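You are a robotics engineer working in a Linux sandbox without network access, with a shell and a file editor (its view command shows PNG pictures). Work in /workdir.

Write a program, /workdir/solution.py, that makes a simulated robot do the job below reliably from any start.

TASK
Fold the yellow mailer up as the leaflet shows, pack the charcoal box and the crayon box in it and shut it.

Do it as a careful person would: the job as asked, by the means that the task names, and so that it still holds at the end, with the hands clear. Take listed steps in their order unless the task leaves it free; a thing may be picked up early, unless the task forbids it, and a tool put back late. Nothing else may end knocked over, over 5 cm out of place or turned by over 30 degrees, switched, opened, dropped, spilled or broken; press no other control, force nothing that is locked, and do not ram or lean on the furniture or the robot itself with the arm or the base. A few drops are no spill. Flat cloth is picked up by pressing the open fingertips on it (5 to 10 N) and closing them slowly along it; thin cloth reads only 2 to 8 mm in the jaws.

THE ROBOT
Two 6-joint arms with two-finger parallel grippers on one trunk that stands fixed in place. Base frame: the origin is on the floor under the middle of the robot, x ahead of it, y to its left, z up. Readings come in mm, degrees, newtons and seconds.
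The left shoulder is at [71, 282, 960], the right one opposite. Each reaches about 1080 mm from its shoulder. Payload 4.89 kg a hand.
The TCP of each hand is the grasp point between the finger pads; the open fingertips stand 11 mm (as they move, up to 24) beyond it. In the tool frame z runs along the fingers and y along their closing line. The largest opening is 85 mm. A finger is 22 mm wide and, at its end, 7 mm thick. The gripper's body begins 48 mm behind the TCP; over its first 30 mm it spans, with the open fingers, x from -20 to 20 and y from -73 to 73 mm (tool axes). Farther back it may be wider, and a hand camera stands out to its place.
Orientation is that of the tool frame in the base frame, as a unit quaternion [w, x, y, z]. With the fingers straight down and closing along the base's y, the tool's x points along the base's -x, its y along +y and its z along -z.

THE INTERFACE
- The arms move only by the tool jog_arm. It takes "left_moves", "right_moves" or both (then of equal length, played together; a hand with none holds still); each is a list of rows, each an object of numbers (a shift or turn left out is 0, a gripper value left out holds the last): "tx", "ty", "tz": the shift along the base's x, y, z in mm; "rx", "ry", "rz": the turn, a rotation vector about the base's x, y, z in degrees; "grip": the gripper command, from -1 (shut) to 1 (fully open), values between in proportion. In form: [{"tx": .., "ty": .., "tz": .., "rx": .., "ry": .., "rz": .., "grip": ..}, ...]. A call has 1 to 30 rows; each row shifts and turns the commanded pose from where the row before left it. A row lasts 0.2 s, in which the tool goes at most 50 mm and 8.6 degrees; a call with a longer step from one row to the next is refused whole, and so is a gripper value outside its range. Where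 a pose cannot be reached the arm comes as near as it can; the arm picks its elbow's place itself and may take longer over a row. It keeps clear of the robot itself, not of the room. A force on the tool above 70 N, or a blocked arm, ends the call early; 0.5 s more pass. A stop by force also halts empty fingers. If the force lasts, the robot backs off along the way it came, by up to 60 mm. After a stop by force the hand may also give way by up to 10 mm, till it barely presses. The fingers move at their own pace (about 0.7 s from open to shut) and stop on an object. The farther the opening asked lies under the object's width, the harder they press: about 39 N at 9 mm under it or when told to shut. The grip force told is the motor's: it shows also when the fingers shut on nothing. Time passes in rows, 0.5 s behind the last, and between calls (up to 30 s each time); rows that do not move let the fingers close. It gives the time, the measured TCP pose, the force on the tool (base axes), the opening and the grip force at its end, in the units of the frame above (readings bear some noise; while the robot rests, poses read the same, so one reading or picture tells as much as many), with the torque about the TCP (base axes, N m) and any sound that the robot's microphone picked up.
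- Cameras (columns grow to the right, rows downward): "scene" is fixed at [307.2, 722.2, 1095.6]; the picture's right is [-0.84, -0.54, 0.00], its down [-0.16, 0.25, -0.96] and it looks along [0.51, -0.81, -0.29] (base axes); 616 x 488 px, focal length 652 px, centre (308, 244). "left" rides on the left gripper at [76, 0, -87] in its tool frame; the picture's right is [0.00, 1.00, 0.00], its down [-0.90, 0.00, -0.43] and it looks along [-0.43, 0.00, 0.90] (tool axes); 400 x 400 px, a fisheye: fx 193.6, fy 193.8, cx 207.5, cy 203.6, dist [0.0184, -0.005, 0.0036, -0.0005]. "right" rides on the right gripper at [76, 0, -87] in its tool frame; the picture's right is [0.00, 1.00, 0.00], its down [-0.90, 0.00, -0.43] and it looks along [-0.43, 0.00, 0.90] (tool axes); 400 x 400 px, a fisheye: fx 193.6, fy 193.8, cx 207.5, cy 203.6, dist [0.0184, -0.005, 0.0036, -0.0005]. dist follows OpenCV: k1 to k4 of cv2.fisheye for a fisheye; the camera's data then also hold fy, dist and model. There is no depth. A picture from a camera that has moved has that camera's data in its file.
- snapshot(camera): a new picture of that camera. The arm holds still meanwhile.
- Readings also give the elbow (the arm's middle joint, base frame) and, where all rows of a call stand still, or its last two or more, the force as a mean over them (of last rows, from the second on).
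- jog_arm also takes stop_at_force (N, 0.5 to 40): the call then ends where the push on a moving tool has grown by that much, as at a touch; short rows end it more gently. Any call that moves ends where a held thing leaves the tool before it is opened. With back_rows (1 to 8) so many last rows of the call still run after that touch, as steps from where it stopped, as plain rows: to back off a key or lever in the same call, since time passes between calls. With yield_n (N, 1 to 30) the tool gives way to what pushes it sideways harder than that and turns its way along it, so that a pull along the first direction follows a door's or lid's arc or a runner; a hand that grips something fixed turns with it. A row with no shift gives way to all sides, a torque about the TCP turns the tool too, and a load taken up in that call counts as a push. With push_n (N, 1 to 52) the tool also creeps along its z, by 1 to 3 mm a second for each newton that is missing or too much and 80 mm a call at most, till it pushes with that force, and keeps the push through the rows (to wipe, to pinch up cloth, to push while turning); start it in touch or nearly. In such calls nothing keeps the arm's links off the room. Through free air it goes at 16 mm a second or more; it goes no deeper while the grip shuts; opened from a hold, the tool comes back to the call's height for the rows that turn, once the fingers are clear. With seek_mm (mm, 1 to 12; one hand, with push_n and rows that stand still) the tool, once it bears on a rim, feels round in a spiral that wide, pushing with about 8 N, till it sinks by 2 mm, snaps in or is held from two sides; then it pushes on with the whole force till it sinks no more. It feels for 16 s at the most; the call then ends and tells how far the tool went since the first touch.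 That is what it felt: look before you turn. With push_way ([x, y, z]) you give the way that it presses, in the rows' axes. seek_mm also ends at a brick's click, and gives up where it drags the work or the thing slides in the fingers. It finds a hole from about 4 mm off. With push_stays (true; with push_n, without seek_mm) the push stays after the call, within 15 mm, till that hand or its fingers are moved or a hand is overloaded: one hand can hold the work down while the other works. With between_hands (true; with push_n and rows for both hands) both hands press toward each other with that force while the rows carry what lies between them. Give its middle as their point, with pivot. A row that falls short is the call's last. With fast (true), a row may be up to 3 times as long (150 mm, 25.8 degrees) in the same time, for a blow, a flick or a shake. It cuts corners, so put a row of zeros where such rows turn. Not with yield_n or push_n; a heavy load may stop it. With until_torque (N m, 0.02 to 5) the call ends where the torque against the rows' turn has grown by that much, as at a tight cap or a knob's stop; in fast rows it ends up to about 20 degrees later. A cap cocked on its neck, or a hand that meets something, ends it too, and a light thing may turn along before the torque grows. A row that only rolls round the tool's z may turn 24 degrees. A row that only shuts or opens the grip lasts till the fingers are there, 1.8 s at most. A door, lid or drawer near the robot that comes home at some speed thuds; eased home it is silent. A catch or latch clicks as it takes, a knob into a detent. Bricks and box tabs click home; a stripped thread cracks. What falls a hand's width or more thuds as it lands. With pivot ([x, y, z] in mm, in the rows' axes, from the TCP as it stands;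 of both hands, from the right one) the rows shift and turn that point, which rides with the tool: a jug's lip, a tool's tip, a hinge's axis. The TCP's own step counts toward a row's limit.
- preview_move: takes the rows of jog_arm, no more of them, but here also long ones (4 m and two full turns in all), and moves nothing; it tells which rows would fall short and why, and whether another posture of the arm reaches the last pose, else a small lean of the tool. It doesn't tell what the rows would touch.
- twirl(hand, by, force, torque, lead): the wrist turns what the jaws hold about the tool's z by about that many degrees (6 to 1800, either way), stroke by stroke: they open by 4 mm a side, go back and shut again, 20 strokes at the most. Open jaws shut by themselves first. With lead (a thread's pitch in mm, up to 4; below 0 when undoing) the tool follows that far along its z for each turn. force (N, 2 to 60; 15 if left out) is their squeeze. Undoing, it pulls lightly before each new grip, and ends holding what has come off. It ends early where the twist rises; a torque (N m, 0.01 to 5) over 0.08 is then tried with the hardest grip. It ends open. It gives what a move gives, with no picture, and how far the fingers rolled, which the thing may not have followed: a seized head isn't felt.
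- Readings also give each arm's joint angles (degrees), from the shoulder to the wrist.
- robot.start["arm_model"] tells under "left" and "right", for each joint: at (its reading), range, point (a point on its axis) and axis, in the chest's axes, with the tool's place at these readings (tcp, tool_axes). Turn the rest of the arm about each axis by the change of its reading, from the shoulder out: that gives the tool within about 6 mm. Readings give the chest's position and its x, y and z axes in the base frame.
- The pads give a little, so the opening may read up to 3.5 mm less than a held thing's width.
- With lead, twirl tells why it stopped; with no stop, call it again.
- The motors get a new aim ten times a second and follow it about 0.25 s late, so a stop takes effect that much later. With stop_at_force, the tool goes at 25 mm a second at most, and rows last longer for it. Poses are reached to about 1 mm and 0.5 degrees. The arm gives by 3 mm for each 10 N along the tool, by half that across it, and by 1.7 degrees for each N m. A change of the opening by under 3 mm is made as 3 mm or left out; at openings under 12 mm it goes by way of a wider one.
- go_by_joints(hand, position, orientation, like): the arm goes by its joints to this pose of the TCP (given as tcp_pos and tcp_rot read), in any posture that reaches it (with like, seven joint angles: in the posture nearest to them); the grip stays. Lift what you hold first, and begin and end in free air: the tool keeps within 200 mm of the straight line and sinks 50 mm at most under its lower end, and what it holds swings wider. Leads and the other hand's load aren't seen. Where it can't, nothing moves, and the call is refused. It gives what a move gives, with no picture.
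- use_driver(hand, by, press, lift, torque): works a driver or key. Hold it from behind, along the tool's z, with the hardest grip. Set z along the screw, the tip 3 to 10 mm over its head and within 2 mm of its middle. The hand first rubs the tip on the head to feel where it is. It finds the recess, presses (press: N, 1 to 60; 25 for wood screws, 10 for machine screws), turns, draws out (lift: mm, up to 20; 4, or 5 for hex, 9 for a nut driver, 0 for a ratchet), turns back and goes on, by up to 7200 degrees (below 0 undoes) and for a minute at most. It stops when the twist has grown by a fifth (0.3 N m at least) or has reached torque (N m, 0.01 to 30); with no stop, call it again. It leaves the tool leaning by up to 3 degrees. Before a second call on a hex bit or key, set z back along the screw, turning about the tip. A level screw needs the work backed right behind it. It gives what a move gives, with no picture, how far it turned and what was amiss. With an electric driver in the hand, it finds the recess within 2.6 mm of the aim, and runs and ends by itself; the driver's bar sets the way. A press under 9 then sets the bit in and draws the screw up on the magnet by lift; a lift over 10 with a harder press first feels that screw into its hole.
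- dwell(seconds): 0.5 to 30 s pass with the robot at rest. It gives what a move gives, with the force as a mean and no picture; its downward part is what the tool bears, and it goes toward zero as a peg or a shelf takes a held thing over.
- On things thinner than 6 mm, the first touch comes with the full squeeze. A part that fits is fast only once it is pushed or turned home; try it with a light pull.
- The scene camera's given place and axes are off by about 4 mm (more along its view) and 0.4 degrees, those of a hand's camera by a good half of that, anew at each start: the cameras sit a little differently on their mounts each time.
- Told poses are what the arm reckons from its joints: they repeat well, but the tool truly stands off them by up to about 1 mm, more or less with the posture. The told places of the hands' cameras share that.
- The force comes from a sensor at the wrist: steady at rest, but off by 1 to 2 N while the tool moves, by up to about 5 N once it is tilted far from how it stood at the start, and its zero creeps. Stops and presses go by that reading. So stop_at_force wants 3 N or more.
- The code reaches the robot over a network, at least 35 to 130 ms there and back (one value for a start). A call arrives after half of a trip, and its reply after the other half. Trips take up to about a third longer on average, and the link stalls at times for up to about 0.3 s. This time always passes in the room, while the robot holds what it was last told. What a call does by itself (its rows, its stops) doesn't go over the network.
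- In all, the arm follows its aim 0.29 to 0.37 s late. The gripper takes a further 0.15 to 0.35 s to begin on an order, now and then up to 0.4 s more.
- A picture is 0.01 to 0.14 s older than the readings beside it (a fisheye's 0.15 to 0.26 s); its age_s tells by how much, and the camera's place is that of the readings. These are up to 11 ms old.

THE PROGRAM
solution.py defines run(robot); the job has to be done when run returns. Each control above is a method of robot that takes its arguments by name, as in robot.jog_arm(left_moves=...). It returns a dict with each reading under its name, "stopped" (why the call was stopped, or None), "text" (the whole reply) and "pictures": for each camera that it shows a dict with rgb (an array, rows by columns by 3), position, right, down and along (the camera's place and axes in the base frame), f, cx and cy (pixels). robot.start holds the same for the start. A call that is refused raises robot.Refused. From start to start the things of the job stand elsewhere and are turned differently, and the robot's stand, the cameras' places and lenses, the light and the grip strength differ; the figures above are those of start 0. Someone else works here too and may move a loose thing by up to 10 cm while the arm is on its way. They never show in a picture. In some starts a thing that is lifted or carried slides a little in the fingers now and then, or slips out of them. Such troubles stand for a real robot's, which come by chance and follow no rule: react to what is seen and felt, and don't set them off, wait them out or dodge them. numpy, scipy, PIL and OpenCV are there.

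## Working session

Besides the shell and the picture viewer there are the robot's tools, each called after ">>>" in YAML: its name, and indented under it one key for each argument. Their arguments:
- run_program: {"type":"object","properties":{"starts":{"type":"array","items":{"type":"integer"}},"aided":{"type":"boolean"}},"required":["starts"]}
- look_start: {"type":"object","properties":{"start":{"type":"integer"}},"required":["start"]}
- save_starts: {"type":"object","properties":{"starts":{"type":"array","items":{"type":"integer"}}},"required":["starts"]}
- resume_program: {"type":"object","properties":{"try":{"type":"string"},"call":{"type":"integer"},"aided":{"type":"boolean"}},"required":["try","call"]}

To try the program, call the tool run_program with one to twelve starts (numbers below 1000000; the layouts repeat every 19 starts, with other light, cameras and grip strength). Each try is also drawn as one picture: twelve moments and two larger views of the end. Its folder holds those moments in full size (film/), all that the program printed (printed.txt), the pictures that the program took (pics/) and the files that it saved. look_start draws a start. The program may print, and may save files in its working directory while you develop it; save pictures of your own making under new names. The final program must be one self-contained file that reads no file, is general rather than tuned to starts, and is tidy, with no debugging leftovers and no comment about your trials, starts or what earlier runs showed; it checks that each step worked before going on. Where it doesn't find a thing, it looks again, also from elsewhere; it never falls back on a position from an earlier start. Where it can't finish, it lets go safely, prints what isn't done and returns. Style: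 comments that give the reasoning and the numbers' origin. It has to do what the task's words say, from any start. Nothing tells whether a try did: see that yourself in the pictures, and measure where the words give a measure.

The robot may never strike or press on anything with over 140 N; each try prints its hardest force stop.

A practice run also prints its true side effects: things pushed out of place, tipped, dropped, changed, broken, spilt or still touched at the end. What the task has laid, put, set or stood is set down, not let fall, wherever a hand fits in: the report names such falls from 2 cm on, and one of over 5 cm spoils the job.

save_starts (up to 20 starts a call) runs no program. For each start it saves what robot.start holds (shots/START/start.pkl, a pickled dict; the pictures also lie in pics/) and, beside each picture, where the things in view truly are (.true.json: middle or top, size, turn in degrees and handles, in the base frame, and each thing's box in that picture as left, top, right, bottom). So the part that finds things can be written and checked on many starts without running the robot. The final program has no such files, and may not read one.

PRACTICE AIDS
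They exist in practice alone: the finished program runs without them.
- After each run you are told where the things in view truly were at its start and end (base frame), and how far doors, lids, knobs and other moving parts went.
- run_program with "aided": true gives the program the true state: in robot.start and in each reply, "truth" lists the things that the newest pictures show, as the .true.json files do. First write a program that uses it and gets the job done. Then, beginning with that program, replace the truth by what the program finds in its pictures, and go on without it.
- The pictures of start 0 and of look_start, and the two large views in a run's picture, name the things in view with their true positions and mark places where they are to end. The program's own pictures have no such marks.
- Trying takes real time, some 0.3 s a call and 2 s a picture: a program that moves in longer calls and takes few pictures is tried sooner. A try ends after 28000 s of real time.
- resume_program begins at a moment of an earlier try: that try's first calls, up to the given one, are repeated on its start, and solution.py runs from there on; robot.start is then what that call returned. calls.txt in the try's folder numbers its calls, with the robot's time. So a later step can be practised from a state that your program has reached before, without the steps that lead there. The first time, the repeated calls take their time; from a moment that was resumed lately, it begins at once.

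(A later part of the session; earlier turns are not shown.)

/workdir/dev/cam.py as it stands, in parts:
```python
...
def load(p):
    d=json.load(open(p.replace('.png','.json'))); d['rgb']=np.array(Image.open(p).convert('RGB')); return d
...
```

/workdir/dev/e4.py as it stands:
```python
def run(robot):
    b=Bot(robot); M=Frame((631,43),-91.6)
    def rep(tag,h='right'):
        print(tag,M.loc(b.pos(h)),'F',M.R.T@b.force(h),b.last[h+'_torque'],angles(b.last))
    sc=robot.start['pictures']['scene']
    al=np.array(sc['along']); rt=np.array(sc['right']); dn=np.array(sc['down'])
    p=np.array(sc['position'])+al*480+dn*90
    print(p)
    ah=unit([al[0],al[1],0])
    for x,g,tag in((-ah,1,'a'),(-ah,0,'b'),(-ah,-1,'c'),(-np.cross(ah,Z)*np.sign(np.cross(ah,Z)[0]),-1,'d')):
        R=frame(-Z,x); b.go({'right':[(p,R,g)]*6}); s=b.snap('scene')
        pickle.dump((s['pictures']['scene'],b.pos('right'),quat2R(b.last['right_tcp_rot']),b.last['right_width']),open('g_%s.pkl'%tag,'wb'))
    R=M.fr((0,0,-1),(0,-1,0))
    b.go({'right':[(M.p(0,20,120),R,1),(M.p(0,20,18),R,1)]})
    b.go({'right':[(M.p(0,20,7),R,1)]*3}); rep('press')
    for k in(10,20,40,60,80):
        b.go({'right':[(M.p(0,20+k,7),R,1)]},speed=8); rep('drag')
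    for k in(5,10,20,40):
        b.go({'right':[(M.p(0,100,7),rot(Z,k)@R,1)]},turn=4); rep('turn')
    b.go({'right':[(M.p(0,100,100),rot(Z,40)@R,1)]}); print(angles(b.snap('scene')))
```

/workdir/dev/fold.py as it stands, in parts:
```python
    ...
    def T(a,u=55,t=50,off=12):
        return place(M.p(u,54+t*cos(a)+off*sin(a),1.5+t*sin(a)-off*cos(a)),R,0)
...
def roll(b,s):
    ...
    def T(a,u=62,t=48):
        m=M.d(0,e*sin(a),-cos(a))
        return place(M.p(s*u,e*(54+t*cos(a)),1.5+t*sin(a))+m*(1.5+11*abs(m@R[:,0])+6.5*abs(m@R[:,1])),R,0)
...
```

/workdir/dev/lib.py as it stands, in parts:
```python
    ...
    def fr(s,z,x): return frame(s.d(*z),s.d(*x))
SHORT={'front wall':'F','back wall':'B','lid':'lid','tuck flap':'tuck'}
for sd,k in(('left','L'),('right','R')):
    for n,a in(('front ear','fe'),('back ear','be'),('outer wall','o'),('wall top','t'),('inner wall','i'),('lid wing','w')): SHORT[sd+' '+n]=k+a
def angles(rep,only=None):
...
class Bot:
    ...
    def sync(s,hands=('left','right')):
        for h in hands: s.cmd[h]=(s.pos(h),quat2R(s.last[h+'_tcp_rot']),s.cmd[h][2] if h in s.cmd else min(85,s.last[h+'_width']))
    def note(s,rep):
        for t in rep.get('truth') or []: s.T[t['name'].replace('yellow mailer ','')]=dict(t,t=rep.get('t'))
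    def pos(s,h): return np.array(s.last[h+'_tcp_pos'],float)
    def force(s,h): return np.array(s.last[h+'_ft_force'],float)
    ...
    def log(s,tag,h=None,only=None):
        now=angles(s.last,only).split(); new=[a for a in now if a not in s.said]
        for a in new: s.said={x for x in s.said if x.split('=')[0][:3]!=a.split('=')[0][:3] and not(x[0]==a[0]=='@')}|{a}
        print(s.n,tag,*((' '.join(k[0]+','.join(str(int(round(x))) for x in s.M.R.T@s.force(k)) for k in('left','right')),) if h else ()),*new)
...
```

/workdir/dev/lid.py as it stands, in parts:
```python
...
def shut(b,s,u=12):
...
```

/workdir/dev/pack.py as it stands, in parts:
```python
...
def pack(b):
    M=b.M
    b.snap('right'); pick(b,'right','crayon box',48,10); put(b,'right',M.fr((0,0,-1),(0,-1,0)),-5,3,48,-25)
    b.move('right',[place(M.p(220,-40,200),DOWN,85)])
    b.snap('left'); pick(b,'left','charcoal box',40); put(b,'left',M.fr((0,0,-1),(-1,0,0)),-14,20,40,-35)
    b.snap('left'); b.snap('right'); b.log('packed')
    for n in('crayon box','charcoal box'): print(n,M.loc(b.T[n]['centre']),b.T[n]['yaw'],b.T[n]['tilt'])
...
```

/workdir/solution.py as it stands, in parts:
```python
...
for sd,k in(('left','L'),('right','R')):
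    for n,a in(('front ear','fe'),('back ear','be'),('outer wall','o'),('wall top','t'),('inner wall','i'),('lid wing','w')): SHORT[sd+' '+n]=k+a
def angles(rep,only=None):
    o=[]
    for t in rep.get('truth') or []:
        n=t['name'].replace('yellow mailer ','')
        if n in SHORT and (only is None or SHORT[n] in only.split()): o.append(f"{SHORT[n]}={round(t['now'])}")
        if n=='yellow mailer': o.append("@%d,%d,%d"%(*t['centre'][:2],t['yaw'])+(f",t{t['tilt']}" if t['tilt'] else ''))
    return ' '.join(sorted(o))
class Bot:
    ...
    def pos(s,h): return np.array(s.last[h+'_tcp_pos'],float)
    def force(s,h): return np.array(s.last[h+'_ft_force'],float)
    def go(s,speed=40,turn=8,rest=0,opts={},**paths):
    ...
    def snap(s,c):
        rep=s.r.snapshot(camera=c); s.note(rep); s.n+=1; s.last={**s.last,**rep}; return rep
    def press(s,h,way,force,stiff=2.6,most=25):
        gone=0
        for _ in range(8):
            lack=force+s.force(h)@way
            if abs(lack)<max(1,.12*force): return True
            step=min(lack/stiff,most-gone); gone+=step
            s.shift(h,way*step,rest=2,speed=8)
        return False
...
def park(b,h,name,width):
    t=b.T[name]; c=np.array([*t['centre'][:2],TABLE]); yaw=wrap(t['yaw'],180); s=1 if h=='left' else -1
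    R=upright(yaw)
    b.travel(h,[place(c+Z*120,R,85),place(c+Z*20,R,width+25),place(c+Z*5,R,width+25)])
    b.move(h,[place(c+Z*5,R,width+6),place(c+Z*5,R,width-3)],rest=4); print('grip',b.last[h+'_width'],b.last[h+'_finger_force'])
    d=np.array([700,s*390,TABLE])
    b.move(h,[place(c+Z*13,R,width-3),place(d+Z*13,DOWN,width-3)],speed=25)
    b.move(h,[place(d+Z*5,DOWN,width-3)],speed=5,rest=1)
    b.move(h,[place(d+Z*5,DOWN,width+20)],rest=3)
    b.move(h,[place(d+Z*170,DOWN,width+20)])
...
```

View /workdir/v/m.png

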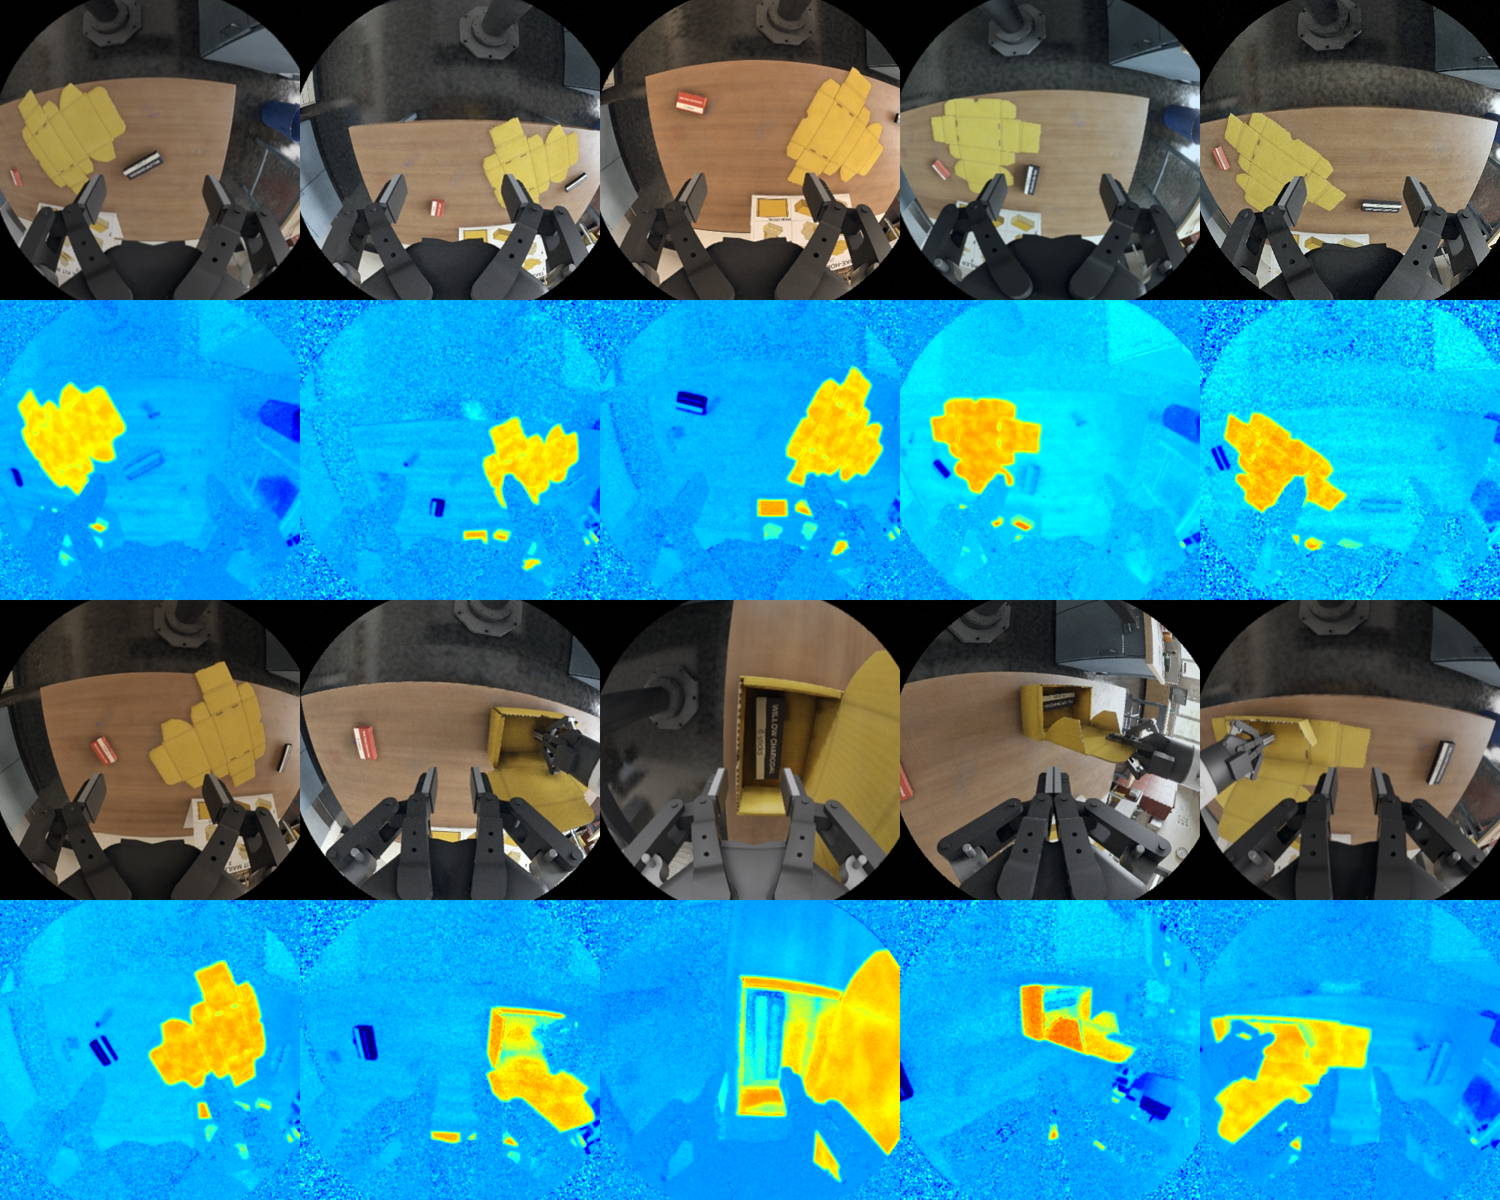

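```bash
mkdir -p /workdir/src && cd /workdir && cat > src/a_base.py <<'EOF'
import cv2
import numpy as np
from scipy.spatial.transform import Rotation

TABLE = 740.0                      # height of the table top in the base frame
X, Y, Z = np.eye(3)
LEFT, RIGHT = -1, 1                # a side of the mailer, and the hand that works on it
FRONT, BACK = -1, 1
HAND = {LEFT: 'left', RIGHT: 'right'}
END = {FRONT: 'front', BACK: 'back'}


class Failed(Exception):
    """A step did not work, and trying again did not help."""


# ---------------------------------------------------------------- geometry

def sin(degrees):
    return np.sin(np.radians(degrees))


def cos(degrees):
    return np.cos(np.radians(degrees))


def ray(degrees):
    return np.array([cos(degrees), sin(degrees)])


def wrap(degrees, period=360):
    return (degrees + period / 2) % period - period / 2


def unit(v):
    return np.asarray(v, float) / np.linalg.norm(v)


def rot(axis, degrees):
    x, y, z = unit(axis)
    k = np.array([[0, -z, y], [z, 0, -x], [-y, x, 0]])
    return np.eye(3) + sin(degrees) * k + (1 - cos(degrees)) * k @ k


def turn_of(R):
    """The rotation vector of R, in degrees."""
    return np.degrees(Rotation.from_matrix(R).as_rotvec())


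def turned(vector):
    """The rotation matrix of a rotation vector in degrees."""
    return Rotation.from_rotvec(np.radians(vector)).as_matrix()


class Frame:
    """Axes of a thing on the table. For the mailer: u along its length to the right,
    v from the front wall toward the lid, h up from the table; the origin under the base's middle."""

    def __init__(self, x, y, yaw):
        self.origin, self.yaw, self.R = np.array([x, y, TABLE]), yaw, rot(Z, yaw)
        self.U, self.V = self.R[:, 0], self.R[:, 1]

    def way(self, u, v, h):
        return self.R @ np.array([u, v, h], float)

    def at(self, u, v, h):
        return self.origin + self.way(u, v, h)

    def local(self, point):
        return (point - self.origin) @ self.R

    def tool(self, fingers, camera):
        """Tool axes with the fingers along one way and the camera toward another."""
        return tool_axes(self.way(*fingers), self.way(*camera))


def tool_axes(fingers, camera):
    z = unit(fingers)
    x = unit(camera - z * (camera @ z))
    return np.stack([x, np.cross(z, x), z], 1)


DOWN = tool_axes(-Z, -X)


def tip_reach(width):
    """How far the fingertips stand beyond the TCP: they swing on 57 mm links, 11 open, 24 shut."""
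    return np.sqrt(57 ** 2 - (width / 2 - 5) ** 2) - 32.4


def place(point, R, width, spot=(0, 0, 0)):
    """The pose (TCP, axes, opening) that puts a spot of the hand on a point.
    The spot is given in tool axes from the middle between the fingertips."""
    return point - R @ (np.array(spot, float) + [0, 0, tip_reach(width)]), R, width
EOF
cat > src/b_see.py <<'EOF'


# ---------------------------------------------------------------- shapes

def ring(corners, step=7):
    """A flat polygon as points about a step apart, counter-clockwise."""
    c = np.array(corners, float)
    if cv2.contourArea(c.astype(np.float32), True) < 0:
        c = c[::-1]
    points = np.concatenate([np.linspace(a, b, int(np.linalg.norm(b - a) / step) + 1, endpoint=False)
                             for a, b in zip(c, np.roll(c, -1, 0))])
    return np.c_[points, np.zeros(len(points))]


def mirrored(half, axis):
    """A whole outline from its half on the positive side of u (axis 0) or v (axis 1)."""
    return half + [(-u, v) if axis == 0 else (u, -v) for u, v in half[::-1]]


def blank():
    """The panels of the flat blank, measured from pictures: name -> (the panel it hangs on,
    a point of the crease, the way from the crease over the panel, outline). Parents come first."""
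    panels = {
        'base': (None, (0, 0), (1, 0), mirrored([(90.8, -54), (90.8, 54)], 0)),
        'front wall': ('base', (0, -54), (0, -1),
                       mirrored([(87.5, -54), (87.5, -114), (10, -114), (7, -107), (1, -104)], 0)),
        'back wall': ('base', (0, 54), (0, 1), mirrored([(87.5, 54), (87.5, 114), (79.8, 115)], 0)),
        'lid': ('back wall', (0, 115), (0, 1), mirrored([(79.8, 115), (79.8, 219.7)], 0)),
        'tuck flap': ('lid', (0, 219.7), (0, 1), mirrored([(73, 219.7), (73, 258), (68.6, 268.6), (58, 273)], 0)),
    }
    for s, side in HAND.items():
        def add(name, parent, crease, outline):
            panels[f'{side} {name}'] = (parent, (s * crease, 0), (s, 0), [(s * u, v) for u, v in outline])
        for e, end in END.items():
            add(f'{end} ear', f'{end} wall', 87.5,
                [(u, e * v) for u, v in ((87.5, 56), (135.5, 56), (135.5, 95), (111, 110), (87.5, 111))])
        add('outer wall', 'base', 90.8, mirrored([(90.8, 54.5), (151.8, 54.5)], 1))
        add('wall top', f'{side} outer wall', 151.8, mirrored([(151.8, 54.5), (158.5, 51)], 1))
        add('inner wall', f'{side} wall top', 158.5,
            mirrored([(158.5, 51), (215, 48), (215, 38), (219, 36), (219, 19), (215, 17)], 1))
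        add('lid wing', 'lid', 79.8, [(79.8, 117), (100, 124), (115, 141), (128.5, 160), (128.5, 193), (79.8, 211)])
    return {name: (parent, np.array([*point, 0.0]), np.cross([*way, 0], Z), ring(outline))
            for name, (parent, point, way, outline) in panels.items()}


PANELS = blank()
CARD = 3.0                         # thickness; the creases lie in its middle


def frame_of(state):
    return Frame(state['x'], state['y'], state['yaw'])


def mailer_faces(state, eye):
    """Of each panel the outline of the face that is turned to the eye.
    state holds x, y, yaw and the angle of each crease."""
    F = frame_of(state)
    placed, faces = {None: (F.R, F.at(0, 0, CARD / 2))}, {}
    for name, (parent, point, axis, outline) in PANELS.items():
        R, p = placed[parent]
        if state.get(name):
            fold = rot(axis, state[name])
            R, p = R @ fold, p + R @ (point - fold @ point)
        placed[name] = R, p
        facing = np.sign((eye - p) @ R[:, 2])
        faces[name] = outline @ R.T + p + facing * CARD / 2 * R[:, 2]
    return faces


BOXES = {'crayon box': (85, 48, 17), 'charcoal box': (125, 40, 17)}


def box_shape(name):
    """A function like mailer_faces for a box: its top and four sides. state holds x, y, yaw and h."""
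    a, b, c = np.array(BOXES[name]) / (2, 2, 1)
    rings = [ring(mirrored([(a, -b), (a, b)], 0)) + [0, 0, c]]
    for s in (-1, 1):
        rings.append(ring(mirrored([(a, 0), (a, c)], 0))[:, [0, 2, 1]] + [0, s * b, 0])
        rings.append(ring(mirrored([(b, 0), (b, c)], 0))[:, [2, 0, 1]] + [s * a, 0, 0])

    def faces(state, eye):
        F = frame_of(state)
        return {i: points @ F.R.T + F.at(0, 0, state['h']) for i, points in enumerate(rings)}
    return faces


SHAPES = {'mailer': mailer_faces, **{name: box_shape(name) for name in BOXES}}


# ---------------------------------------------------------------- seeing

def sample(image, pixels):
    pixels = pixels.astype(np.float32)
    return cv2.remap(image, pixels[..., 0], pixels[..., 1], cv2.INTER_LINEAR)


def hand_parts(width):
    """Blocks (x, y, z ranges in tool axes) that hold the fingers and their links, then the rest of a hand."""
    w, tip = width / 2, tip_reach(width)
    fingers = [part for s in (-1, 1) for part in (
        ((-13, 13), (s * (w - 2), s * (w + 16)), (tip - 42, tip + 2)),
        ((-21, 21), (s * w / 3, s * (45 + w * .7)), (-70, tip - 36)))]
    return fingers, [((-55, 42), (-66, 66), (-125, -45)), ((40, 102), (-25, 25), (-125, -75)),
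                     ((-62, 62), (-62, 62), (-260, -125))]


class View:
    """A picture of a hand's fisheye camera, sorted into what looks like each thing."""

    def __init__(self, shot, hand, poses):
        self.shot, self.hand = shot, hand
        self.eye = np.array(shot['position'], float)
        self.axes = np.array([shot['right'], shot['down'], shot['along']], float)
        self.size = shot['rgb'].shape[:2]
        self.free = self.not_hidden(poses)

        # Ratios of the colours don't change with shade. Wood and greys have the same yellowness,
        # the card about 0.7 more and the crayon box's red 0.6 less, under any colour cast.
        r, g, b = np.log(cv2.GaussianBlur(shot['rgb'].astype(np.float32), (0, 0), .6) + 8).transpose(2, 0, 1)
        lit = self.free & (g > np.log(45))
        yellow, warm = 2 * g - r - b, r - b
        plain = np.percentile(yellow[lit], 20)
        yellow -= np.median(yellow[lit & (yellow < plain + .2)])
        # The print of both boxes is black and white, which lacks the wood's warmth. That warmth is
        # taken from round about, since glare pales the wood in places.
        wood = cv2.medianBlur(np.clip(warm * 200, 0, 255).astype(np.uint8), 81).astype(np.float32) / 200
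        grey = np.clip((wood - warm) / np.maximum(wood, .25) / .8, 0, 1)
        red = np.clip(-yellow / .55, 0, 1)
        self.wood = ((warm > .25) & (abs(yellow) < .2) & (grey < .5)).astype(np.float32)
        self.red = red
        self.looks = {'mailer': np.clip(yellow / .66, 0, 1), 'charcoal box': grey,
                      'crayon box': np.maximum(grey, red)}

    def not_hidden(self, poses):
        """The pixels inside the lens's circle that no hand covers."""
        free = np.zeros(self.size, np.uint8)
        cv2.circle(free, (round(self.shot['cx']), round(self.shot['cy'])), round(1.08 * self.shot['f']), 1, -1)
        for hand, (p, R, width) in poses.items():
            fingers, body = hand_parts(width)
            for part in fingers + (body if hand != self.hand else []):
                points = np.stack(np.meshgrid(*(np.linspace(*span, 3) for span in part)), -1).reshape(-1, 3) @ R.T + p
                ahead = (points - self.eye) @ self.axes[2] > 0
                if ahead.any():
                    cv2.fillConvexPoly(free, cv2.convexHull(self.project(points[ahead]).astype(np.int32)), 0)
        return free > 0

    def project(self, points, state={}):
        """Pixels of points. state may hold how far this camera truly sits off its told place."""
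        mount = np.array([state.get((self.hand, i), 0.0) for i in range(6)])
        q = ((points - self.eye) @ self.axes.T - mount[:3]) @ turned(mount[3:])
        off = np.hypot(q[..., 0], q[..., 1]) + 1e-9
        t = np.arctan2(off, q[..., 2])
        t = t * (1 + sum(k * t ** (2 * i + 2) for i, k in enumerate(self.shot['dist'])))
        return q[..., :2] * (t / off)[..., None] * (self.shot['f'], self.shot['fy']) + (self.shot['cx'], self.shot['cy'])

    def outlines(self, thing, state):
        faces = SHAPES[thing](state, self.eye)
        pixels = self.project(np.concatenate(list(faces.values())), state)
        return dict(zip(faces, np.split(pixels, np.cumsum([len(f) for f in faces.values()])[:-1])))

    def covered(self, outlines):
        mask = np.zeros(self.size, np.uint8)
        for points in outlines.values():
            cv2.fillPoly(mask, [np.round(points * 16).astype(np.int32)], 1, shift=4)
        return mask

    def overlap(self, thing, state):
        """Pixels of the shape that look like the thing, less those that don't."""
        return (2 * self.looks[thing][(self.covered(self.outlines(thing, state)) > 0) & self.free] - 1).sum()

    def edges(self, thing, state, reach):
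        """Where the shape's silhouette should be seen: the points' numbers, their outward normals, and
        how many pixels farther out the picture's edge lies (NaN where there is none within reach)."""
        outlines = self.outlines(thing, state)
        normals = []
        for points in outlines.values():
            along = (np.roll(points, -1, 0) - np.roll(points, 1, 0))
            side = np.sign(cv2.contourArea(points.astype(np.float32), True))
            normals.append(side * along[:, ::-1] * (1, -1) / (np.linalg.norm(along, axis=1, keepdims=True) + 1e-9))
        points, normals = np.concatenate(list(outlines.values())), np.concatenate(normals)
        mask, steps = self.covered(outlines).astype(np.float32), np.arange(-reach, reach + .1, .5)

        def across(image, offsets):
            return sample(image, points[:, None] + normals[:, None] * np.array(offsets)[:, None])
        seen = np.flatnonzero((across(mask, (2, 3.5)).max(1) < .2) & (across(mask, (-1.5, -3)).min(1) > .8)
                              & (across(self.free.astype(np.float32), (-3, 0, 3)).min(1) > .99))
        profile = across(self.looks[thing], steps)[seen] - .5
        inner, outer = profile[:, :-1], profile[:, 1:]
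        where = np.where((inner > 0) & (outer <= 0), steps[:-1] + .5 * inner / np.maximum(inner - outer, 1e-6), np.inf)
        gap = np.take_along_axis(where, abs(where).argmin(1)[:, None], 1)[:, 0]
        return seen, normals[seen], np.where(np.isfinite(gap), gap, np.nan)


def climb(views, thing, state, keys, steps):
    """Change the keys of state by ever smaller steps (mm or degrees) while the overlap grows."""
    def score(trial):
        return sum(view.overlap(thing, trial) for view in views)
    best = score(state)
    for step in steps:
        for _ in range(8):
            trials = [{**state, key: state[key] + change} for key in keys for change in (-step, step)]
            scores = [score(trial) for trial in trials]
            if max(scores) <= best:
                break
            best, state = max(scores), trials[int(np.argmax(scores))]
    return state


def fit(views, thing, state, spread):
    """Lay the shape's silhouette on the pictures' edges. spread tells for each free key how far it may
    be off. Gives the new state, the error left in each key, and the share of the silhouette that fits."""
    keys, state = list(spread), dict(state)
    first = np.array([state.get(key, 0.0) for key in keys], float)
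    values, prior = first.copy(), np.diag([spread[key] ** -2.0 for key in keys])
    for reach in (9, 7, 5, 4, 3, 3):
        state.update(zip(keys, values))
        normal, pull, gaps = prior.copy(), prior @ (first - values), []
        for view in views:
            seen, normals, gap = view.edges(thing, state, reach)

            def pixels(trial):
                return np.concatenate(list(view.outlines(thing, trial).values()))[seen]
            here = pixels(state)
            slope = np.stack([((pixels({**state, key: state[key] + .1}) - here) * normals).sum(1) / .1 for key in keys], 1)
            # Far edges are likelier something else's. Neighbouring points err alike, so each counts half.
            weight = np.nan_to_num(.5 / (1 + (gap / (reach / 3)) ** 2))
            normal += slope.T @ (slope * weight[:, None])
            pull += slope.T @ (weight * np.nan_to_num(gap))
            gaps.append(gap)
        values += np.linalg.solve(normal, pull)
    state.update(zip(keys, values))
    gaps = np.concatenate(gaps)
    share = np.mean(abs(gaps) < 1.5) if len(gaps) >= 20 else 0.0
    return state, dict(zip(keys, np.sqrt(np.diag(np.linalg.inv(normal))))), share


def search(views, thing, state):
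    """Slide a flat thing's outline, turned every way, over a plan of the table. The best place is
    filled with its looks and has wood all round. Gives state at that place."""
    cell, half = 4, 72
    xs, ys = np.arange(400, 1100, cell), np.arange(-700, 700, cell)
    top = CARD if thing == 'mailer' else BOXES[thing][2]
    plan = np.stack([*np.meshgrid(xs, ys), np.full((len(ys), len(xs)), TABLE + top)], -1)
    inside, around, count = np.zeros((3, len(ys), len(xs)), np.float32)
    for view in views:
        pixels = view.project(plan, state)
        free = sample(view.free.astype(np.float32), pixels)
        looks = view.looks[thing]
        if thing in BOXES:         # both have grey print, so the red tells them apart
            looks = looks + view.red * (1 if thing == 'crayon box' else -3)
        inside += free * sample(2 * looks - 1, pixels)
        around += free * sample(2 * view.wood - 1, pixels)
        count += free
    inside, around = inside / np.maximum(count, 1), around / np.maximum(count, 1)
    best = -np.inf
    for yaw in range(0, 360 if thing == 'mailer' else 180, 6):
        shape = np.zeros((2 * half + 1,) * 2, np.uint8)
        for points in SHAPES[thing]({'x': 0, 'y': 0, 'h': 0, 'yaw': yaw}, Z * 9999).values():
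            cv2.fillPoly(shape, [np.round(points[:, :2] / cell + half).astype(np.int32)], 1)
        rim = cv2.dilate(shape, np.ones((13, 13), np.uint8)) - cv2.dilate(shape, np.ones((5, 5), np.uint8))
        score = sum(cv2.filter2D(image, -1, part / np.float32(part.sum()), borderType=cv2.BORDER_CONSTANT)
                    for image, part in ((inside, shape), (around, rim)))
        row, column = np.unravel_index(score.argmax(), score.shape)
        if score.max() > best:
            best, state = score.max(), {**state, 'x': xs[column], 'y': ys[row], 'yaw': yaw}
    return state
EOF
cat > dev/off.py <<'EOF'
"""offline helpers: exec the source parts, load saved views"""
import sys,json,glob,pickle,time
from PIL import Image
for f in ('a_base','b_see'): exec(open(f'/workdir/src/{f}.py').read())
np.set_printoptions(precision=1,suppress=True,linewidth=200)
def poses_of(rep):
    return {h:(np.array(rep[h+'_tcp_pos'],float),Rotation.from_quat(np.roll(rep[h+'_tcp_rot'],-1)).as_matrix(),rep[h+'_width']) for h in('left','right')}
def draw(view,thing,state,scale=2,reach=3):
    im=view.shot['rgb'].copy(); im[~view.free]//=2
    im=cv2.resize(im,None,fx=scale,fy=scale,interpolation=cv2.INTER_CUBIC)
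    o=view.outlines(thing,state); pts=np.concatenate(list(o.values())); seen,n,gap=view.edges(thing,state,reach)
    for i,g in zip(seen,gap):
        cv2.circle(im,tuple(np.round((pts[i]+.5)*scale-.5).astype(int).tolist()),1,(0,255,0) if abs(g)<.7 else (0,120,255) if abs(g)<1.5 else (255,0,0),-1)
    return im
def sheet(ims,cols,out='/workdir/v/m.png'):
    h=max(i.shape[0] for i in ims); w=max(i.shape[1] for i in ims); W=np.zeros((h*-(-len(ims)//cols),w*cols,3),np.uint8)
    for k,i in enumerate(ims): W[k//cols*h:k//cols*h+i.shape[0],k%cols*w:k%cols*w+i.shape[1]]=i
    Image.fromarray(W).save(out)
EOF
cat > dev/e6.py <<'EOF'
exec(open('/workdir/dev/off.py').read())
ims=[]
for s in range(19):
    st=pickle.load(open(f'shots/{s}/start.pkl','rb')); T={}
    for f in glob.glob(f'shots/{s}/pics/*.true.json'):
        d=json.load(open(f))
        for t in (d if isinstance(d,list) else d.get('things',d)): T[t['name']]=t
    t0=time.time()
    views=[View(st['pictures'][h],h,poses_of(st)) for h in('left','right')]
    o=[]
    for thing,name in(('mailer','yellow mailer'),('charcoal box',)*2,('crayon box',)*2):
        x=search(views,thing,{'h':0}); x,err,share=fit(views,thing,x,{'x':10,'y':10,'yaw':6}); t=T[name]
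        o.append('%5.1f %5.1f %5.1f s%.2f |'%(x['x']-t['centre'][0],x['y']-t['centre'][1],wrap(x['yaw']-t['yaw'],360 if thing=='mailer' else 180),share))
        if s in(0,3,7) and thing=='mailer': ims+=[draw(v,thing,x) [:560]for v in views]
    print(s,*o,'%.1fs'%(time.time()-t0))
sheet(ims,2)
EOF
python3 dev/e6.py
```

```text
0  -2.9  -4.0  -0.2 s0.96 |  -1.9  -3.1   0.6 s0.89 |  -5.3  -1.7  -0.8 s0.78 | 1.4s
1   0.1   1.9  -0.1 s0.88 |  -0.8   2.7   0.0 s0.85 |  -2.9   1.7   0.7 s0.74 | 1.1s
2  -0.1  -1.4  -0.6 s0.80 | 184.4 -95.4  -5.5 s0.49 |  -0.5  -1.3   1.1 s0.71 | 1.2s
3  -1.9  -4.7   0.4 s0.94 |   0.2  -1.7  -0.1 s0.78 |  -4.2   0.1   1.5 s0.87 | 1.3s
4  -1.0  -1.3   0.4 s0.95 | 251.0 -114.9  71.9 s0.61 |   1.5  -0.7  -0.3 s0.76 | 1.4s
5  -1.7   1.1   0.5 s0.85 |   3.6   3.5  -0.7 s0.76 |   0.0   2.1   5.4 s0.80 | 1.3s
6   1.6  -3.7   0.8 s0.94 |   1.6  -1.3  -0.6 s0.54 |   6.2  -4.6  -1.7 s0.83 | 1.4s
7  -3.7  -3.3   0.2 s0.96 |  -3.6  -4.4   0.1 s0.81 |  -6.1  -4.4  -3.5 s0.87 | 1.4s
8  -0.8  -2.3  -0.8 s0.91 | 194.0 -40.3  59.1 s0.51 |  -5.0  -1.1   0.5 s0.90 | 1.3s
9  -1.3  -3.4  -0.2 s0.94 | 268.3 -934.8  23.1 s0.90 |  -4.4  -3.4   3.8 s0.84 | 1.2s
10  -1.7  -0.9  -0.3 s0.97 |  -1.5  -2.2   0.0 s0.88 |  -2.3  -1.9   1.7 s0.80 | 1.2s
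11  -0.0  -3.6   0.1 s0.75 |   1.7   1.2   1.2 s0.83 |  -4.3  -1.9  -1.8 s0.84 | 1.3s
12   1.6  -4.3  -0.3 s0.87 |   2.4  -7.4  -1.0 s0.91 |  -2.7  -0.6   0.6 s0.82 | 1.3s
13  -2.8  -3.5  -0.1 s0.99 |  -3.2  -3.7   0.8 s0.77 |  -1.3  -2.6   0.5 s0.87 | 1.3s
14  -4.6  -6.1  -0.2 s0.76 |   2.6  -3.1   3.0 s0.87 |  -8.1  -4.3   1.6 s0.71 | 1.3s
15  -1.1  -4.0  -0.6 s0.89 | -292.0  97.0   2.0 s0.00 |  -2.5   3.2  -0.4 s0.67 | 1.3s
16  -1.2   0.1   0.4 s0.84 |  -3.2   0.7  -0.4 s0.88 |  -1.2   0.2  -1.5 s0.61 | 1.3s
17  -0.8  -1.6  -0.4 s0.98 |  -0.0  -3.9  -0.6 s0.71 |  -0.6   1.0  -3.1 s0.65 | 1.2s
18  -1.5   1.5  -0.2 s0.96 |  -2.3  -2.6  -0.3 s0.71 |  -5.2  12.2   1.6 s0.78 | 1.2s
```

```bash
cd /workdir && sed -i "s/ + (self.shot\['cx'\], self.shot\['cy'\])$/ + self.centre/; s/^        self.size = shot\['rgb'\].shape\[:2\]/        self.size = shot['rgb'].shape[:2]\n        self.centre = np.array([shot['cx'], shot['cy']]) - .5      # told from the first pixel's corner/" src/b_see.py && cat > dev/e7.py <<'EOF'
exec(open('/workdir/dev/off.py').read())
ims=[]
for s in (2,4,8,9):
    st=pickle.load(open(f'shots/{s}/start.pkl','rb'))
    v=View(st['pictures']['left'],'left',poses_of(st))
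    x=search([v],'mailer',{}); x,err,share=fit([v],'mailer',x,{'x':10,'y':10,'yaw':6})
    ims+=[draw(v,'mailer',x,1),(np.stack([v.looks['charcoal box'],v.wood,v.looks['mailer']],-1)*255).astype(np.uint8)]
sheet(ims,4)
EOF
python3 dev/e7.py
```

```text
(no output)
```

View /workdir/v/m.png

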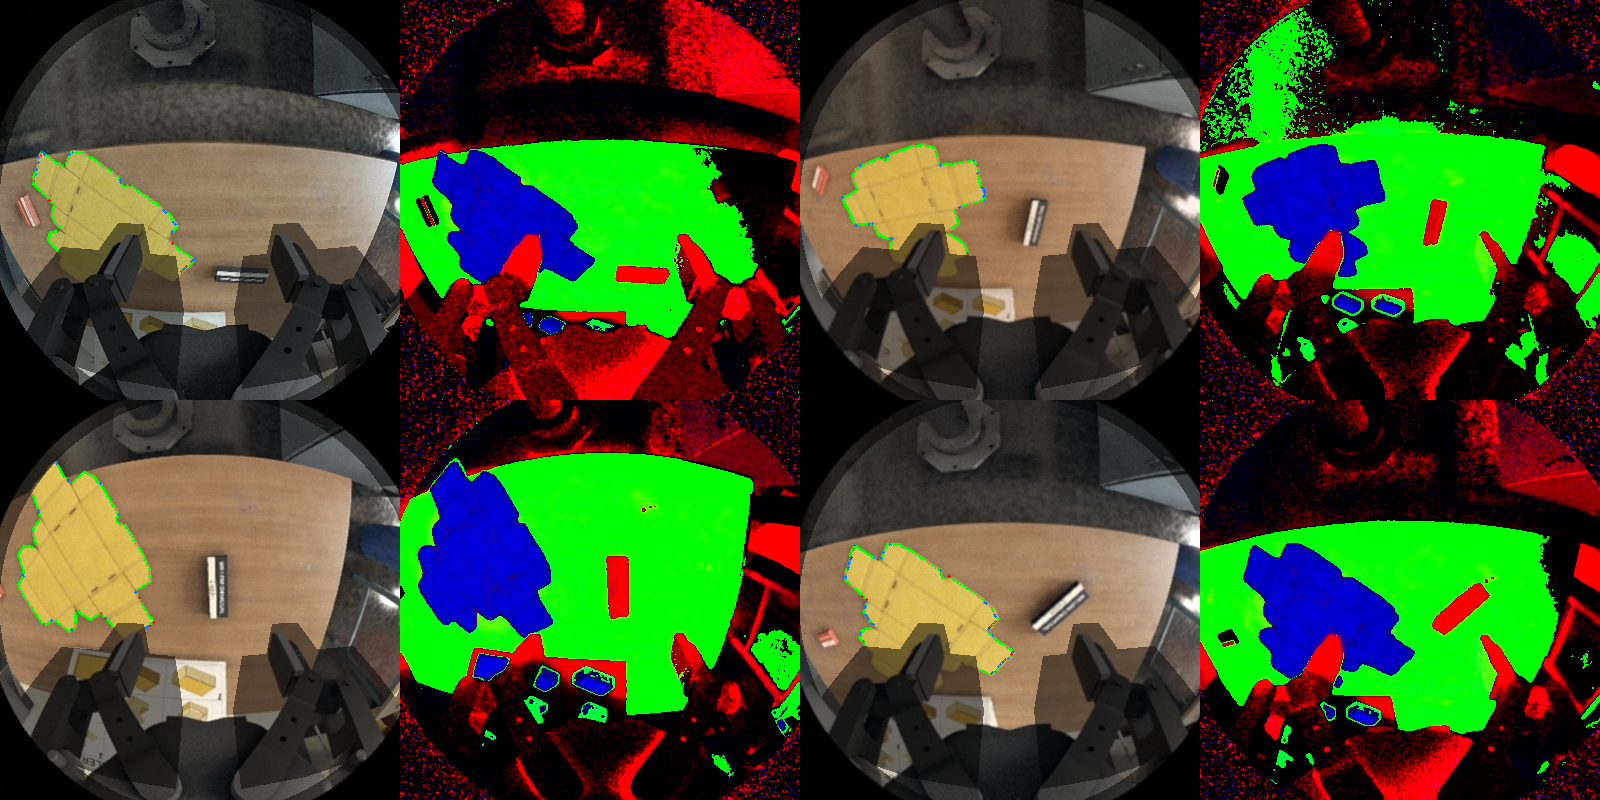

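```bash
cd /workdir && python3 - <<'EOF'
s=open('src/b_see.py').read()
s=s.replace("""        free = sample(view.free.astype(np.float32), pixels)
""","""        free = sample(view.free.astype(np.float32), pixels) * (700 / np.linalg.norm(plan - view.eye, axis=2)) ** 4
""").replace("(1 if thing == 'crayon box' else -3)","(1 if thing == 'crayon box' else -1)").replace("np.maximum(count, 1), around / np.maximum(count, 1)","(count + .1), around / (count + .1)")
open('src/b_see.py','w').write(s)
EOF
python3 dev/e6.py
```

```text
0  -1.6  -2.6  -0.2 s0.96 |  -0.4  -1.6   0.4 s0.91 |  -4.3  -0.0  -0.4 s0.75 | 1.0s
1   1.1   3.4  -0.1 s0.86 |   0.3   4.1   0.1 s0.85 |  -1.9   2.6   0.8 s0.72 | 1.3s
2   0.7   0.4  -0.6 s0.75 | 186.8 -93.7  -6.2 s0.49 |   0.8  -0.2   1.6 s0.72 | 1.3s
3  -0.6  -3.2   0.4 s0.93 |   1.1  -0.7   0.0 s0.77 |  -2.9   1.3   1.6 s0.88 | 1.4s
4   0.2   0.2   0.4 s0.96 |   0.5  -1.7   1.9 s0.58 |   2.5  -0.0   0.6 s0.77 | 1.4s
5  -0.3   2.6   0.5 s0.84 |   4.8   4.5  -0.8 s0.72 |   1.7   3.7   6.3 s0.74 | 1.4s
6   2.9  -2.3   0.8 s0.95 |   3.0   0.5  -1.1 s0.58 |   7.8  -3.0  -0.4 s0.83 | 1.4s
7  -2.4  -2.0   0.2 s0.96 |  -2.2  -3.2  -0.0 s0.81 |  -4.2  -3.5  -3.6 s0.85 | 1.4s
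8   0.6  -0.9  -0.8 s0.88 |   3.5  -2.0  -0.1 s0.71 |  -3.6  -0.0   0.0 s0.89 | 1.1s
9  -0.1  -2.2  -0.2 s0.95 |   0.3  -1.0   0.5 s0.64 |  -2.2  -2.9   3.7 s0.84 | 1.3s
10  -0.6   0.5  -0.4 s0.98 |  -0.6  -1.2   0.0 s0.88 |  -1.0  -0.6   1.7 s0.81 | 1.3s
11   1.2  -2.5   0.2 s0.77 |   2.5   2.4   1.4 s0.77 |  -3.1  -0.8  -1.6 s0.83 | 1.3s
12   3.0  -3.0  -0.3 s0.91 |   3.3  -5.5  -0.7 s0.91 |  -0.8   0.7   0.7 s0.84 | 1.3s
13  -1.4  -2.1  -0.1 s0.99 |  -2.0  -2.5   0.9 s0.77 |   0.1  -1.4   0.6 s0.87 | 1.3s
14  -3.4  -4.3  -0.2 s0.78 |   4.4   2.0   4.3 s0.89 |  -6.0  -2.7   1.1 s0.73 | 1.3s
15   0.0  -2.7  -0.6 s0.91 | -149.8 -719.6  10.5 s0.00 |  -1.1   3.7  -2.1 s0.74 | 1.4s
16  -0.1   1.7   0.4 s0.81 |  -2.1   2.0  -0.4 s0.91 |   0.7   0.4  -0.7 s0.59 | 1.1s
17   0.6  -0.2  -0.4 s0.97 |   1.2  -2.6  -0.5 s0.74 |   1.2   1.1  -1.9 s0.75 | 1.4s
18  -0.2   2.8  -0.1 s0.96 |  -1.0  -1.6  -0.3 s0.72 |  -2.8  13.0   1.6 s0.77 | 1.3s
```

```bash
cd /workdir && cat > src/c_arms.py <<'EOF'


# ---------------------------------------------------------------- moving

class Slipped(Failed):
    """What was carried has left the fingers."""


class Blocked(Failed):
    """A hand ran into something, or could not get where it was sent."""


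def blend(a, b, f):
    return a[0] + (b[0] - a[0]) * f, turned(turn_of(b[1] @ a[1].T) * f) @ a[1], a[2] + (b[2] - a[2]) * f


def swing(a, b):
    """Poses from a to b that never roll the camera through the far side, where the last joint ends."""
    def lean_and_roll(R):
        axis = np.cross(-Z, R[:, 2])
        lean = axis / max(np.linalg.norm(axis), 1e-9) * np.degrees(np.arctan2(np.linalg.norm(axis), -R[2, 2]))
        return np.append(lean, turn_of(turned(-lean) @ R @ DOWN.T)[2])
    first, last = lean_and_roll(a[1]), lean_and_roll(b[1])
    poses = []
    for f in np.linspace(0, 1, int(np.linalg.norm(last - first) / 7.5) + 2)[1:]:
        k = first + (last - first) * f
        poses.append((a[0] + (b[0] - a[0]) * f, turned(k[:3]) @ rot(Z, k[3]) @ DOWN, a[2] + (b[2] - a[2]) * f))
    return poses


class Arms:
    """Takes the hands through poses (TCP, tool axes, opening) and keeps track of what they were told."""

    STIFFNESS = 2.4                # N per mm that a hand is sent into something fixed

    def __init__(self, robot):
        self.robot, self.reading = robot, robot.start
        self.aim = {s: self.pose(s) for s in HAND}
        self.pressing = {}         # hand -> the force with which it holds the mailer down
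        self.carrying = None       # the hand that has a box
        self.clicked = False

    def pose(self, s):
        r, hand = self.reading, HAND[s]
        R = Rotation.from_quat(np.roll(r[hand + '_tcp_rot'], -1)).as_matrix()
        return np.array(r[hand + '_tcp_pos'], float), R, min(85, r[hand + '_width'])

    def force(self, s):
        return np.array(self.reading[HAND[s] + '_ft_force'], float)

    def width(self, s):
        return self.reading[HAND[s] + '_width']

    def adopt(self, *hands):
        """Take the measured poses as the commanded ones."""
        for s in hands:
            self.aim[s] = (*self.pose(s)[:2], self.aim[s][2])

    def jog(self, steps, **options):
        """One call of jog_arm; each step holds a pose for every hand that moves. Tells why it stopped."""
        rows = {HAND[s] + '_moves': [] for s in steps[0]}
        for step in steps:
            for s, (p, R, width) in step.items():
                change = np.round([*(p - self.aim[s][0]), *turn_of(R @ self.aim[s][1].T)], 4)
                row = dict(zip(('tx', 'ty', 'tz', 'rx', 'ry', 'rz'), map(float, change)))
                if abs(width - self.aim[s][2]) > 1e-6:
                    row['grip'] = float(np.clip(width / 42.5 - 1, -1, 1))
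                rows[HAND[s] + '_moves'].append(row)
                self.aim[s] = p, R, width
        self.reading = self.robot.jog_arm(**rows, **options)
        self.clicked |= 'click' in str(self.reading.get('heard'))
        return self.reading['stopped']

    def go(self, paths, speed=40, turn=8, rest=0, touch=None):
        """Take each hand along its path (all of one length), at most speed mm and turn degrees a row,
        then stand still for rest rows. With touch (N), end at such a push and tell whether one came."""
        here, steps = {s: self.aim[s] for s in paths}, []
        for poses in zip(*paths.values()):
            there = dict(zip(paths, poses))
            rows = max(max(np.linalg.norm(there[s][0] - here[s][0]) / speed, abs(there[s][2] - here[s][2]) / 20,
                           np.linalg.norm(turn_of(there[s][1] @ here[s][1].T)) / turn, 1) for s in paths)
            for f in np.linspace(0, 1, int(np.ceil(rows - 1e-6)) + 1)[1:]:
                steps.append({s: blend(here[s], there[s], f) for s in paths})
            here = there
        steps += [here] * rest
        while steps:
            part, steps = steps[:30], steps[30:]
            stopped = self.jog(part, **({'stop_at_force': touch} if touch else {}))
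            if not stopped:
                continue
            self.adopt(*HAND)
            if 'left the tool' not in stopped:
                if touch:
                    return True
                raise Blocked(stopped)
            if self.carrying in paths:
                raise Slipped(stopped)
            # Card that slides between the pads also counts as a held thing leaving them. Go on from there.
            for s, force in self.pressing.items():
                if self.force(s)[2] < force / 2:
                    self.bear_down(s, force)
            done = np.argmin([sum(np.linalg.norm(step[s][0] - self.aim[s][0]) for s in paths) for step in part])
            left = part[done + 1:] + steps or [here]
            return self.go({s: [step[s] for step in left] for s in paths}, 48, 8.4, touch=touch)
        for s in paths:
            short, load = np.linalg.norm(self.pose(s)[0] - here[s][0]), np.linalg.norm(self.force(s))
            if short > 2.5 + load / 2 and load < 5:
                self.adopt(s)
            if short > 30:
                raise Blocked(f'the {HAND[s]} hand fell {short:.0f} mm short')
        return False

    def move(self, s, *path, **how):
        return self.go({s: path}, **how)

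    def travel(self, s, first, *path, **how):
        """Like move, where the first pose may be turned far from the present one."""
        return self.move(s, *swing(self.aim[s], first), *path, **how)

    def shift(self, s, by, **how):
        p, R, width = self.aim[s]
        return self.move(s, (p + by, R, width), **how)

    def grip(self, s, width, rest=3):
        self.move(s, (*self.aim[s][:2], width), rest=rest)

    def wait(self, seconds):
        self.reading = self.robot.dwell(seconds=seconds)

    def bear_down(self, s, force):
        """Press straight down from just above the work, and keep it up while the other hand works."""
        self.jog([{s: self.aim[s]}] * 10, push_n=force, push_way=[0, 0, -1], push_stays=True)
        self.adopt(s)
        self.pressing[s] = force

    def let_up(self, s):
        """End a press. Its aim lies up to 15 mm under the hand."""
        self.pressing.pop(s, None)
        self.jog([{s: (self.aim[s][0] + Z * up, *self.aim[s][1:])} for up in (8, 16, 26, 26)])
        self.adopt(s)

    def view(self, s):
        shot = self.robot.snapshot(camera=HAND[s])['pictures'][HAND[s]]
        return View(shot, s, {hand: self.pose(hand) for hand in HAND})
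EOF
cat > src/d_job.py <<'EOF'


# ---------------------------------------------------------------- the job

BENCH = (645, 0, -90)              # where the blank is folded: square before the robot, the lid away from it
BOX_HAND = {'crayon box': RIGHT, 'charcoal box': LEFT}


def pad_pose(point, out, camera, lean, width=85):
    """The edge of the outer pad's tip on a point, the hand leaning outward and closing along out."""
    R = tool_axes(-out * sin(lean) - Z * cos(lean), camera)
    return place(point, R, width, (0, np.sign(R[:, 1] @ out) * width / 2, 0))


def against(point, normal, R, gap=0):
    """The shut fingertips (22 by 13 mm) laid against the card whose middle passes through a point."""
    return place(point + normal * (CARD / 2 + gap + 11 * abs(normal @ R[:, 0]) + 6.5 * abs(normal @ R[:, 1])), R, 0)


def backed(pose, by, up=0):
    """A pose drawn back along the fingers, and raised."""
    return pose[0] - pose[1][:, 2] * by + Z * up, pose[1], pose[2]


def about(pose, point, axis, degrees):
    R = rot(axis, degrees)
    return point + R @ (pose[0] - point), R @ pose[1], pose[2]


class Job:
    def __init__(self, robot):
        self.arms = Arms(robot)
        self.state = {}            # the mailer's place, its creases' angles and the cameras' true mounts
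        self.boxes = {}            # name -> where it was last seen

    @property
    def M(self):
        return frame_of(self.state)

    def mounts(self):
        return {key: value for key, value in self.state.items() if isinstance(key, tuple)}

    # -------- looking

    def survey(self, x=700, y=230):
        """Both cameras high over the table, tipped forward so that the fingers hide little of it."""
        for s in HAND:
            self.arms.travel(s, (np.array([x, -s * y, TABLE + 280]), rot(Y, -10) @ DOWN, 85), rest=2)
        return [self.arms.view(s) for s in HAND]

    def find(self, thing, state):
        """Search the whole table for the flat blank or a box, from up to three places."""
        for x, y in ((700, 230), (620, 380), (780, 150)):
            views = self.survey(x, y)
            found, _, share = fit(views, thing, search(views, thing, state), {'x': 10, 'y': 10, 'yaw': 6})
            if share > .55:
                return found
        raise Failed(f'the {thing} is not to be seen')

    def perch(self, s):
        """Where a hand waits and looks from: beside the mailer, clear of the upright lid and the other hand."""
        return place(self.M.at(s * 175, -15, 135), self.M.tool((-s * .4, .1, -.9), (0, -1, 0)), 85)

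    def look(self, *hands, moved={}):
        """Measure the mailer anew. moved tells which creases were just worked, and the angles expected."""
        for s in hands:
            self.arms.travel(s, self.perch(s), rest=2)
        views = [self.arms.view(s) for s in hands]
        state = climb(views, 'mailer', {**self.state, **moved}, list(moved), (24, 8) if moved else ())
        spread = {'x': 4, 'y': 4, 'yaw': 2, **{name: 4 for name in PANELS if name in state}, **dict.fromkeys(moved, 12)}
        self.state, _, share = fit(views, 'mailer', state, spread)
        return share

    def calibrate(self):
        """The cameras sit about 2 mm and 0.2 degrees off their told places. The flat blank, seen from
        several sides and heights, shows by how much."""
        M, views = self.M, []
        for s in HAND:
            for u, v, h, fingers, camera in ((30, 60, 130, (-s * .15, 0, -1), (s, -.2, 0)),
                                             (20, 90, 50, (0, 0, -1), (0, -1, 0)),
                                             (90, 60, 130, (0, 0, -1), (-s, -.3, 0))):
                self.arms.travel(s, place(M.at(s * u, v, h), M.tool(fingers, camera), 85), rest=2)
                views.append(self.arms.view(s))
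            self.arms.travel(s, self.perch(s), rest=2)
            views.append(self.arms.view(s))
        spread = {(s, i): 2.5 if i < 3 else .3 for s in HAND for i in range(6)}
        self.state, _, share = fit(views, 'mailer', self.state, {'x': 10, 'y': 10, 'yaw': 3, **spread})
        return share

    # -------- the boxes

    def pick(self, name, along=0):
        """Take a box across its width and lift it just off the table."""
        arms, s, width = self.arms, BOX_HAND[name], BOXES[name][1]
        for _ in range(6):
            box = self.boxes[name]
            R = rot(Z, wrap(box['yaw'], 180)) @ DOWN

            def over(h, opening):
                return place(np.array([box['x'], box['y'], TABLE + h]) + R[:, 0] * along, R, opening)
            arms.travel(s, over(130, 85), over(50, 85), rest=2)
            # It may have been moved meanwhile, so it is measured again from just above.
            views = [arms.view(s)]
            seen, _, share = fit(views, name, search(views, name, {**box, **self.mounts()}), {'x': 10, 'y': 10, 'yaw': 6})
            if share < .55:
                arms.shift(s, Z * 150)
                self.boxes[name] = self.find(name, box)
                continue
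            moved = np.hypot(seen['x'] - box['x'], seen['y'] - box['y']) + abs(wrap(seen['yaw'] - box['yaw'], 180))
            turn = wrap(seen['yaw'] - box['yaw'], 180)
            box = self.boxes[name] = seen
            if moved > 20:
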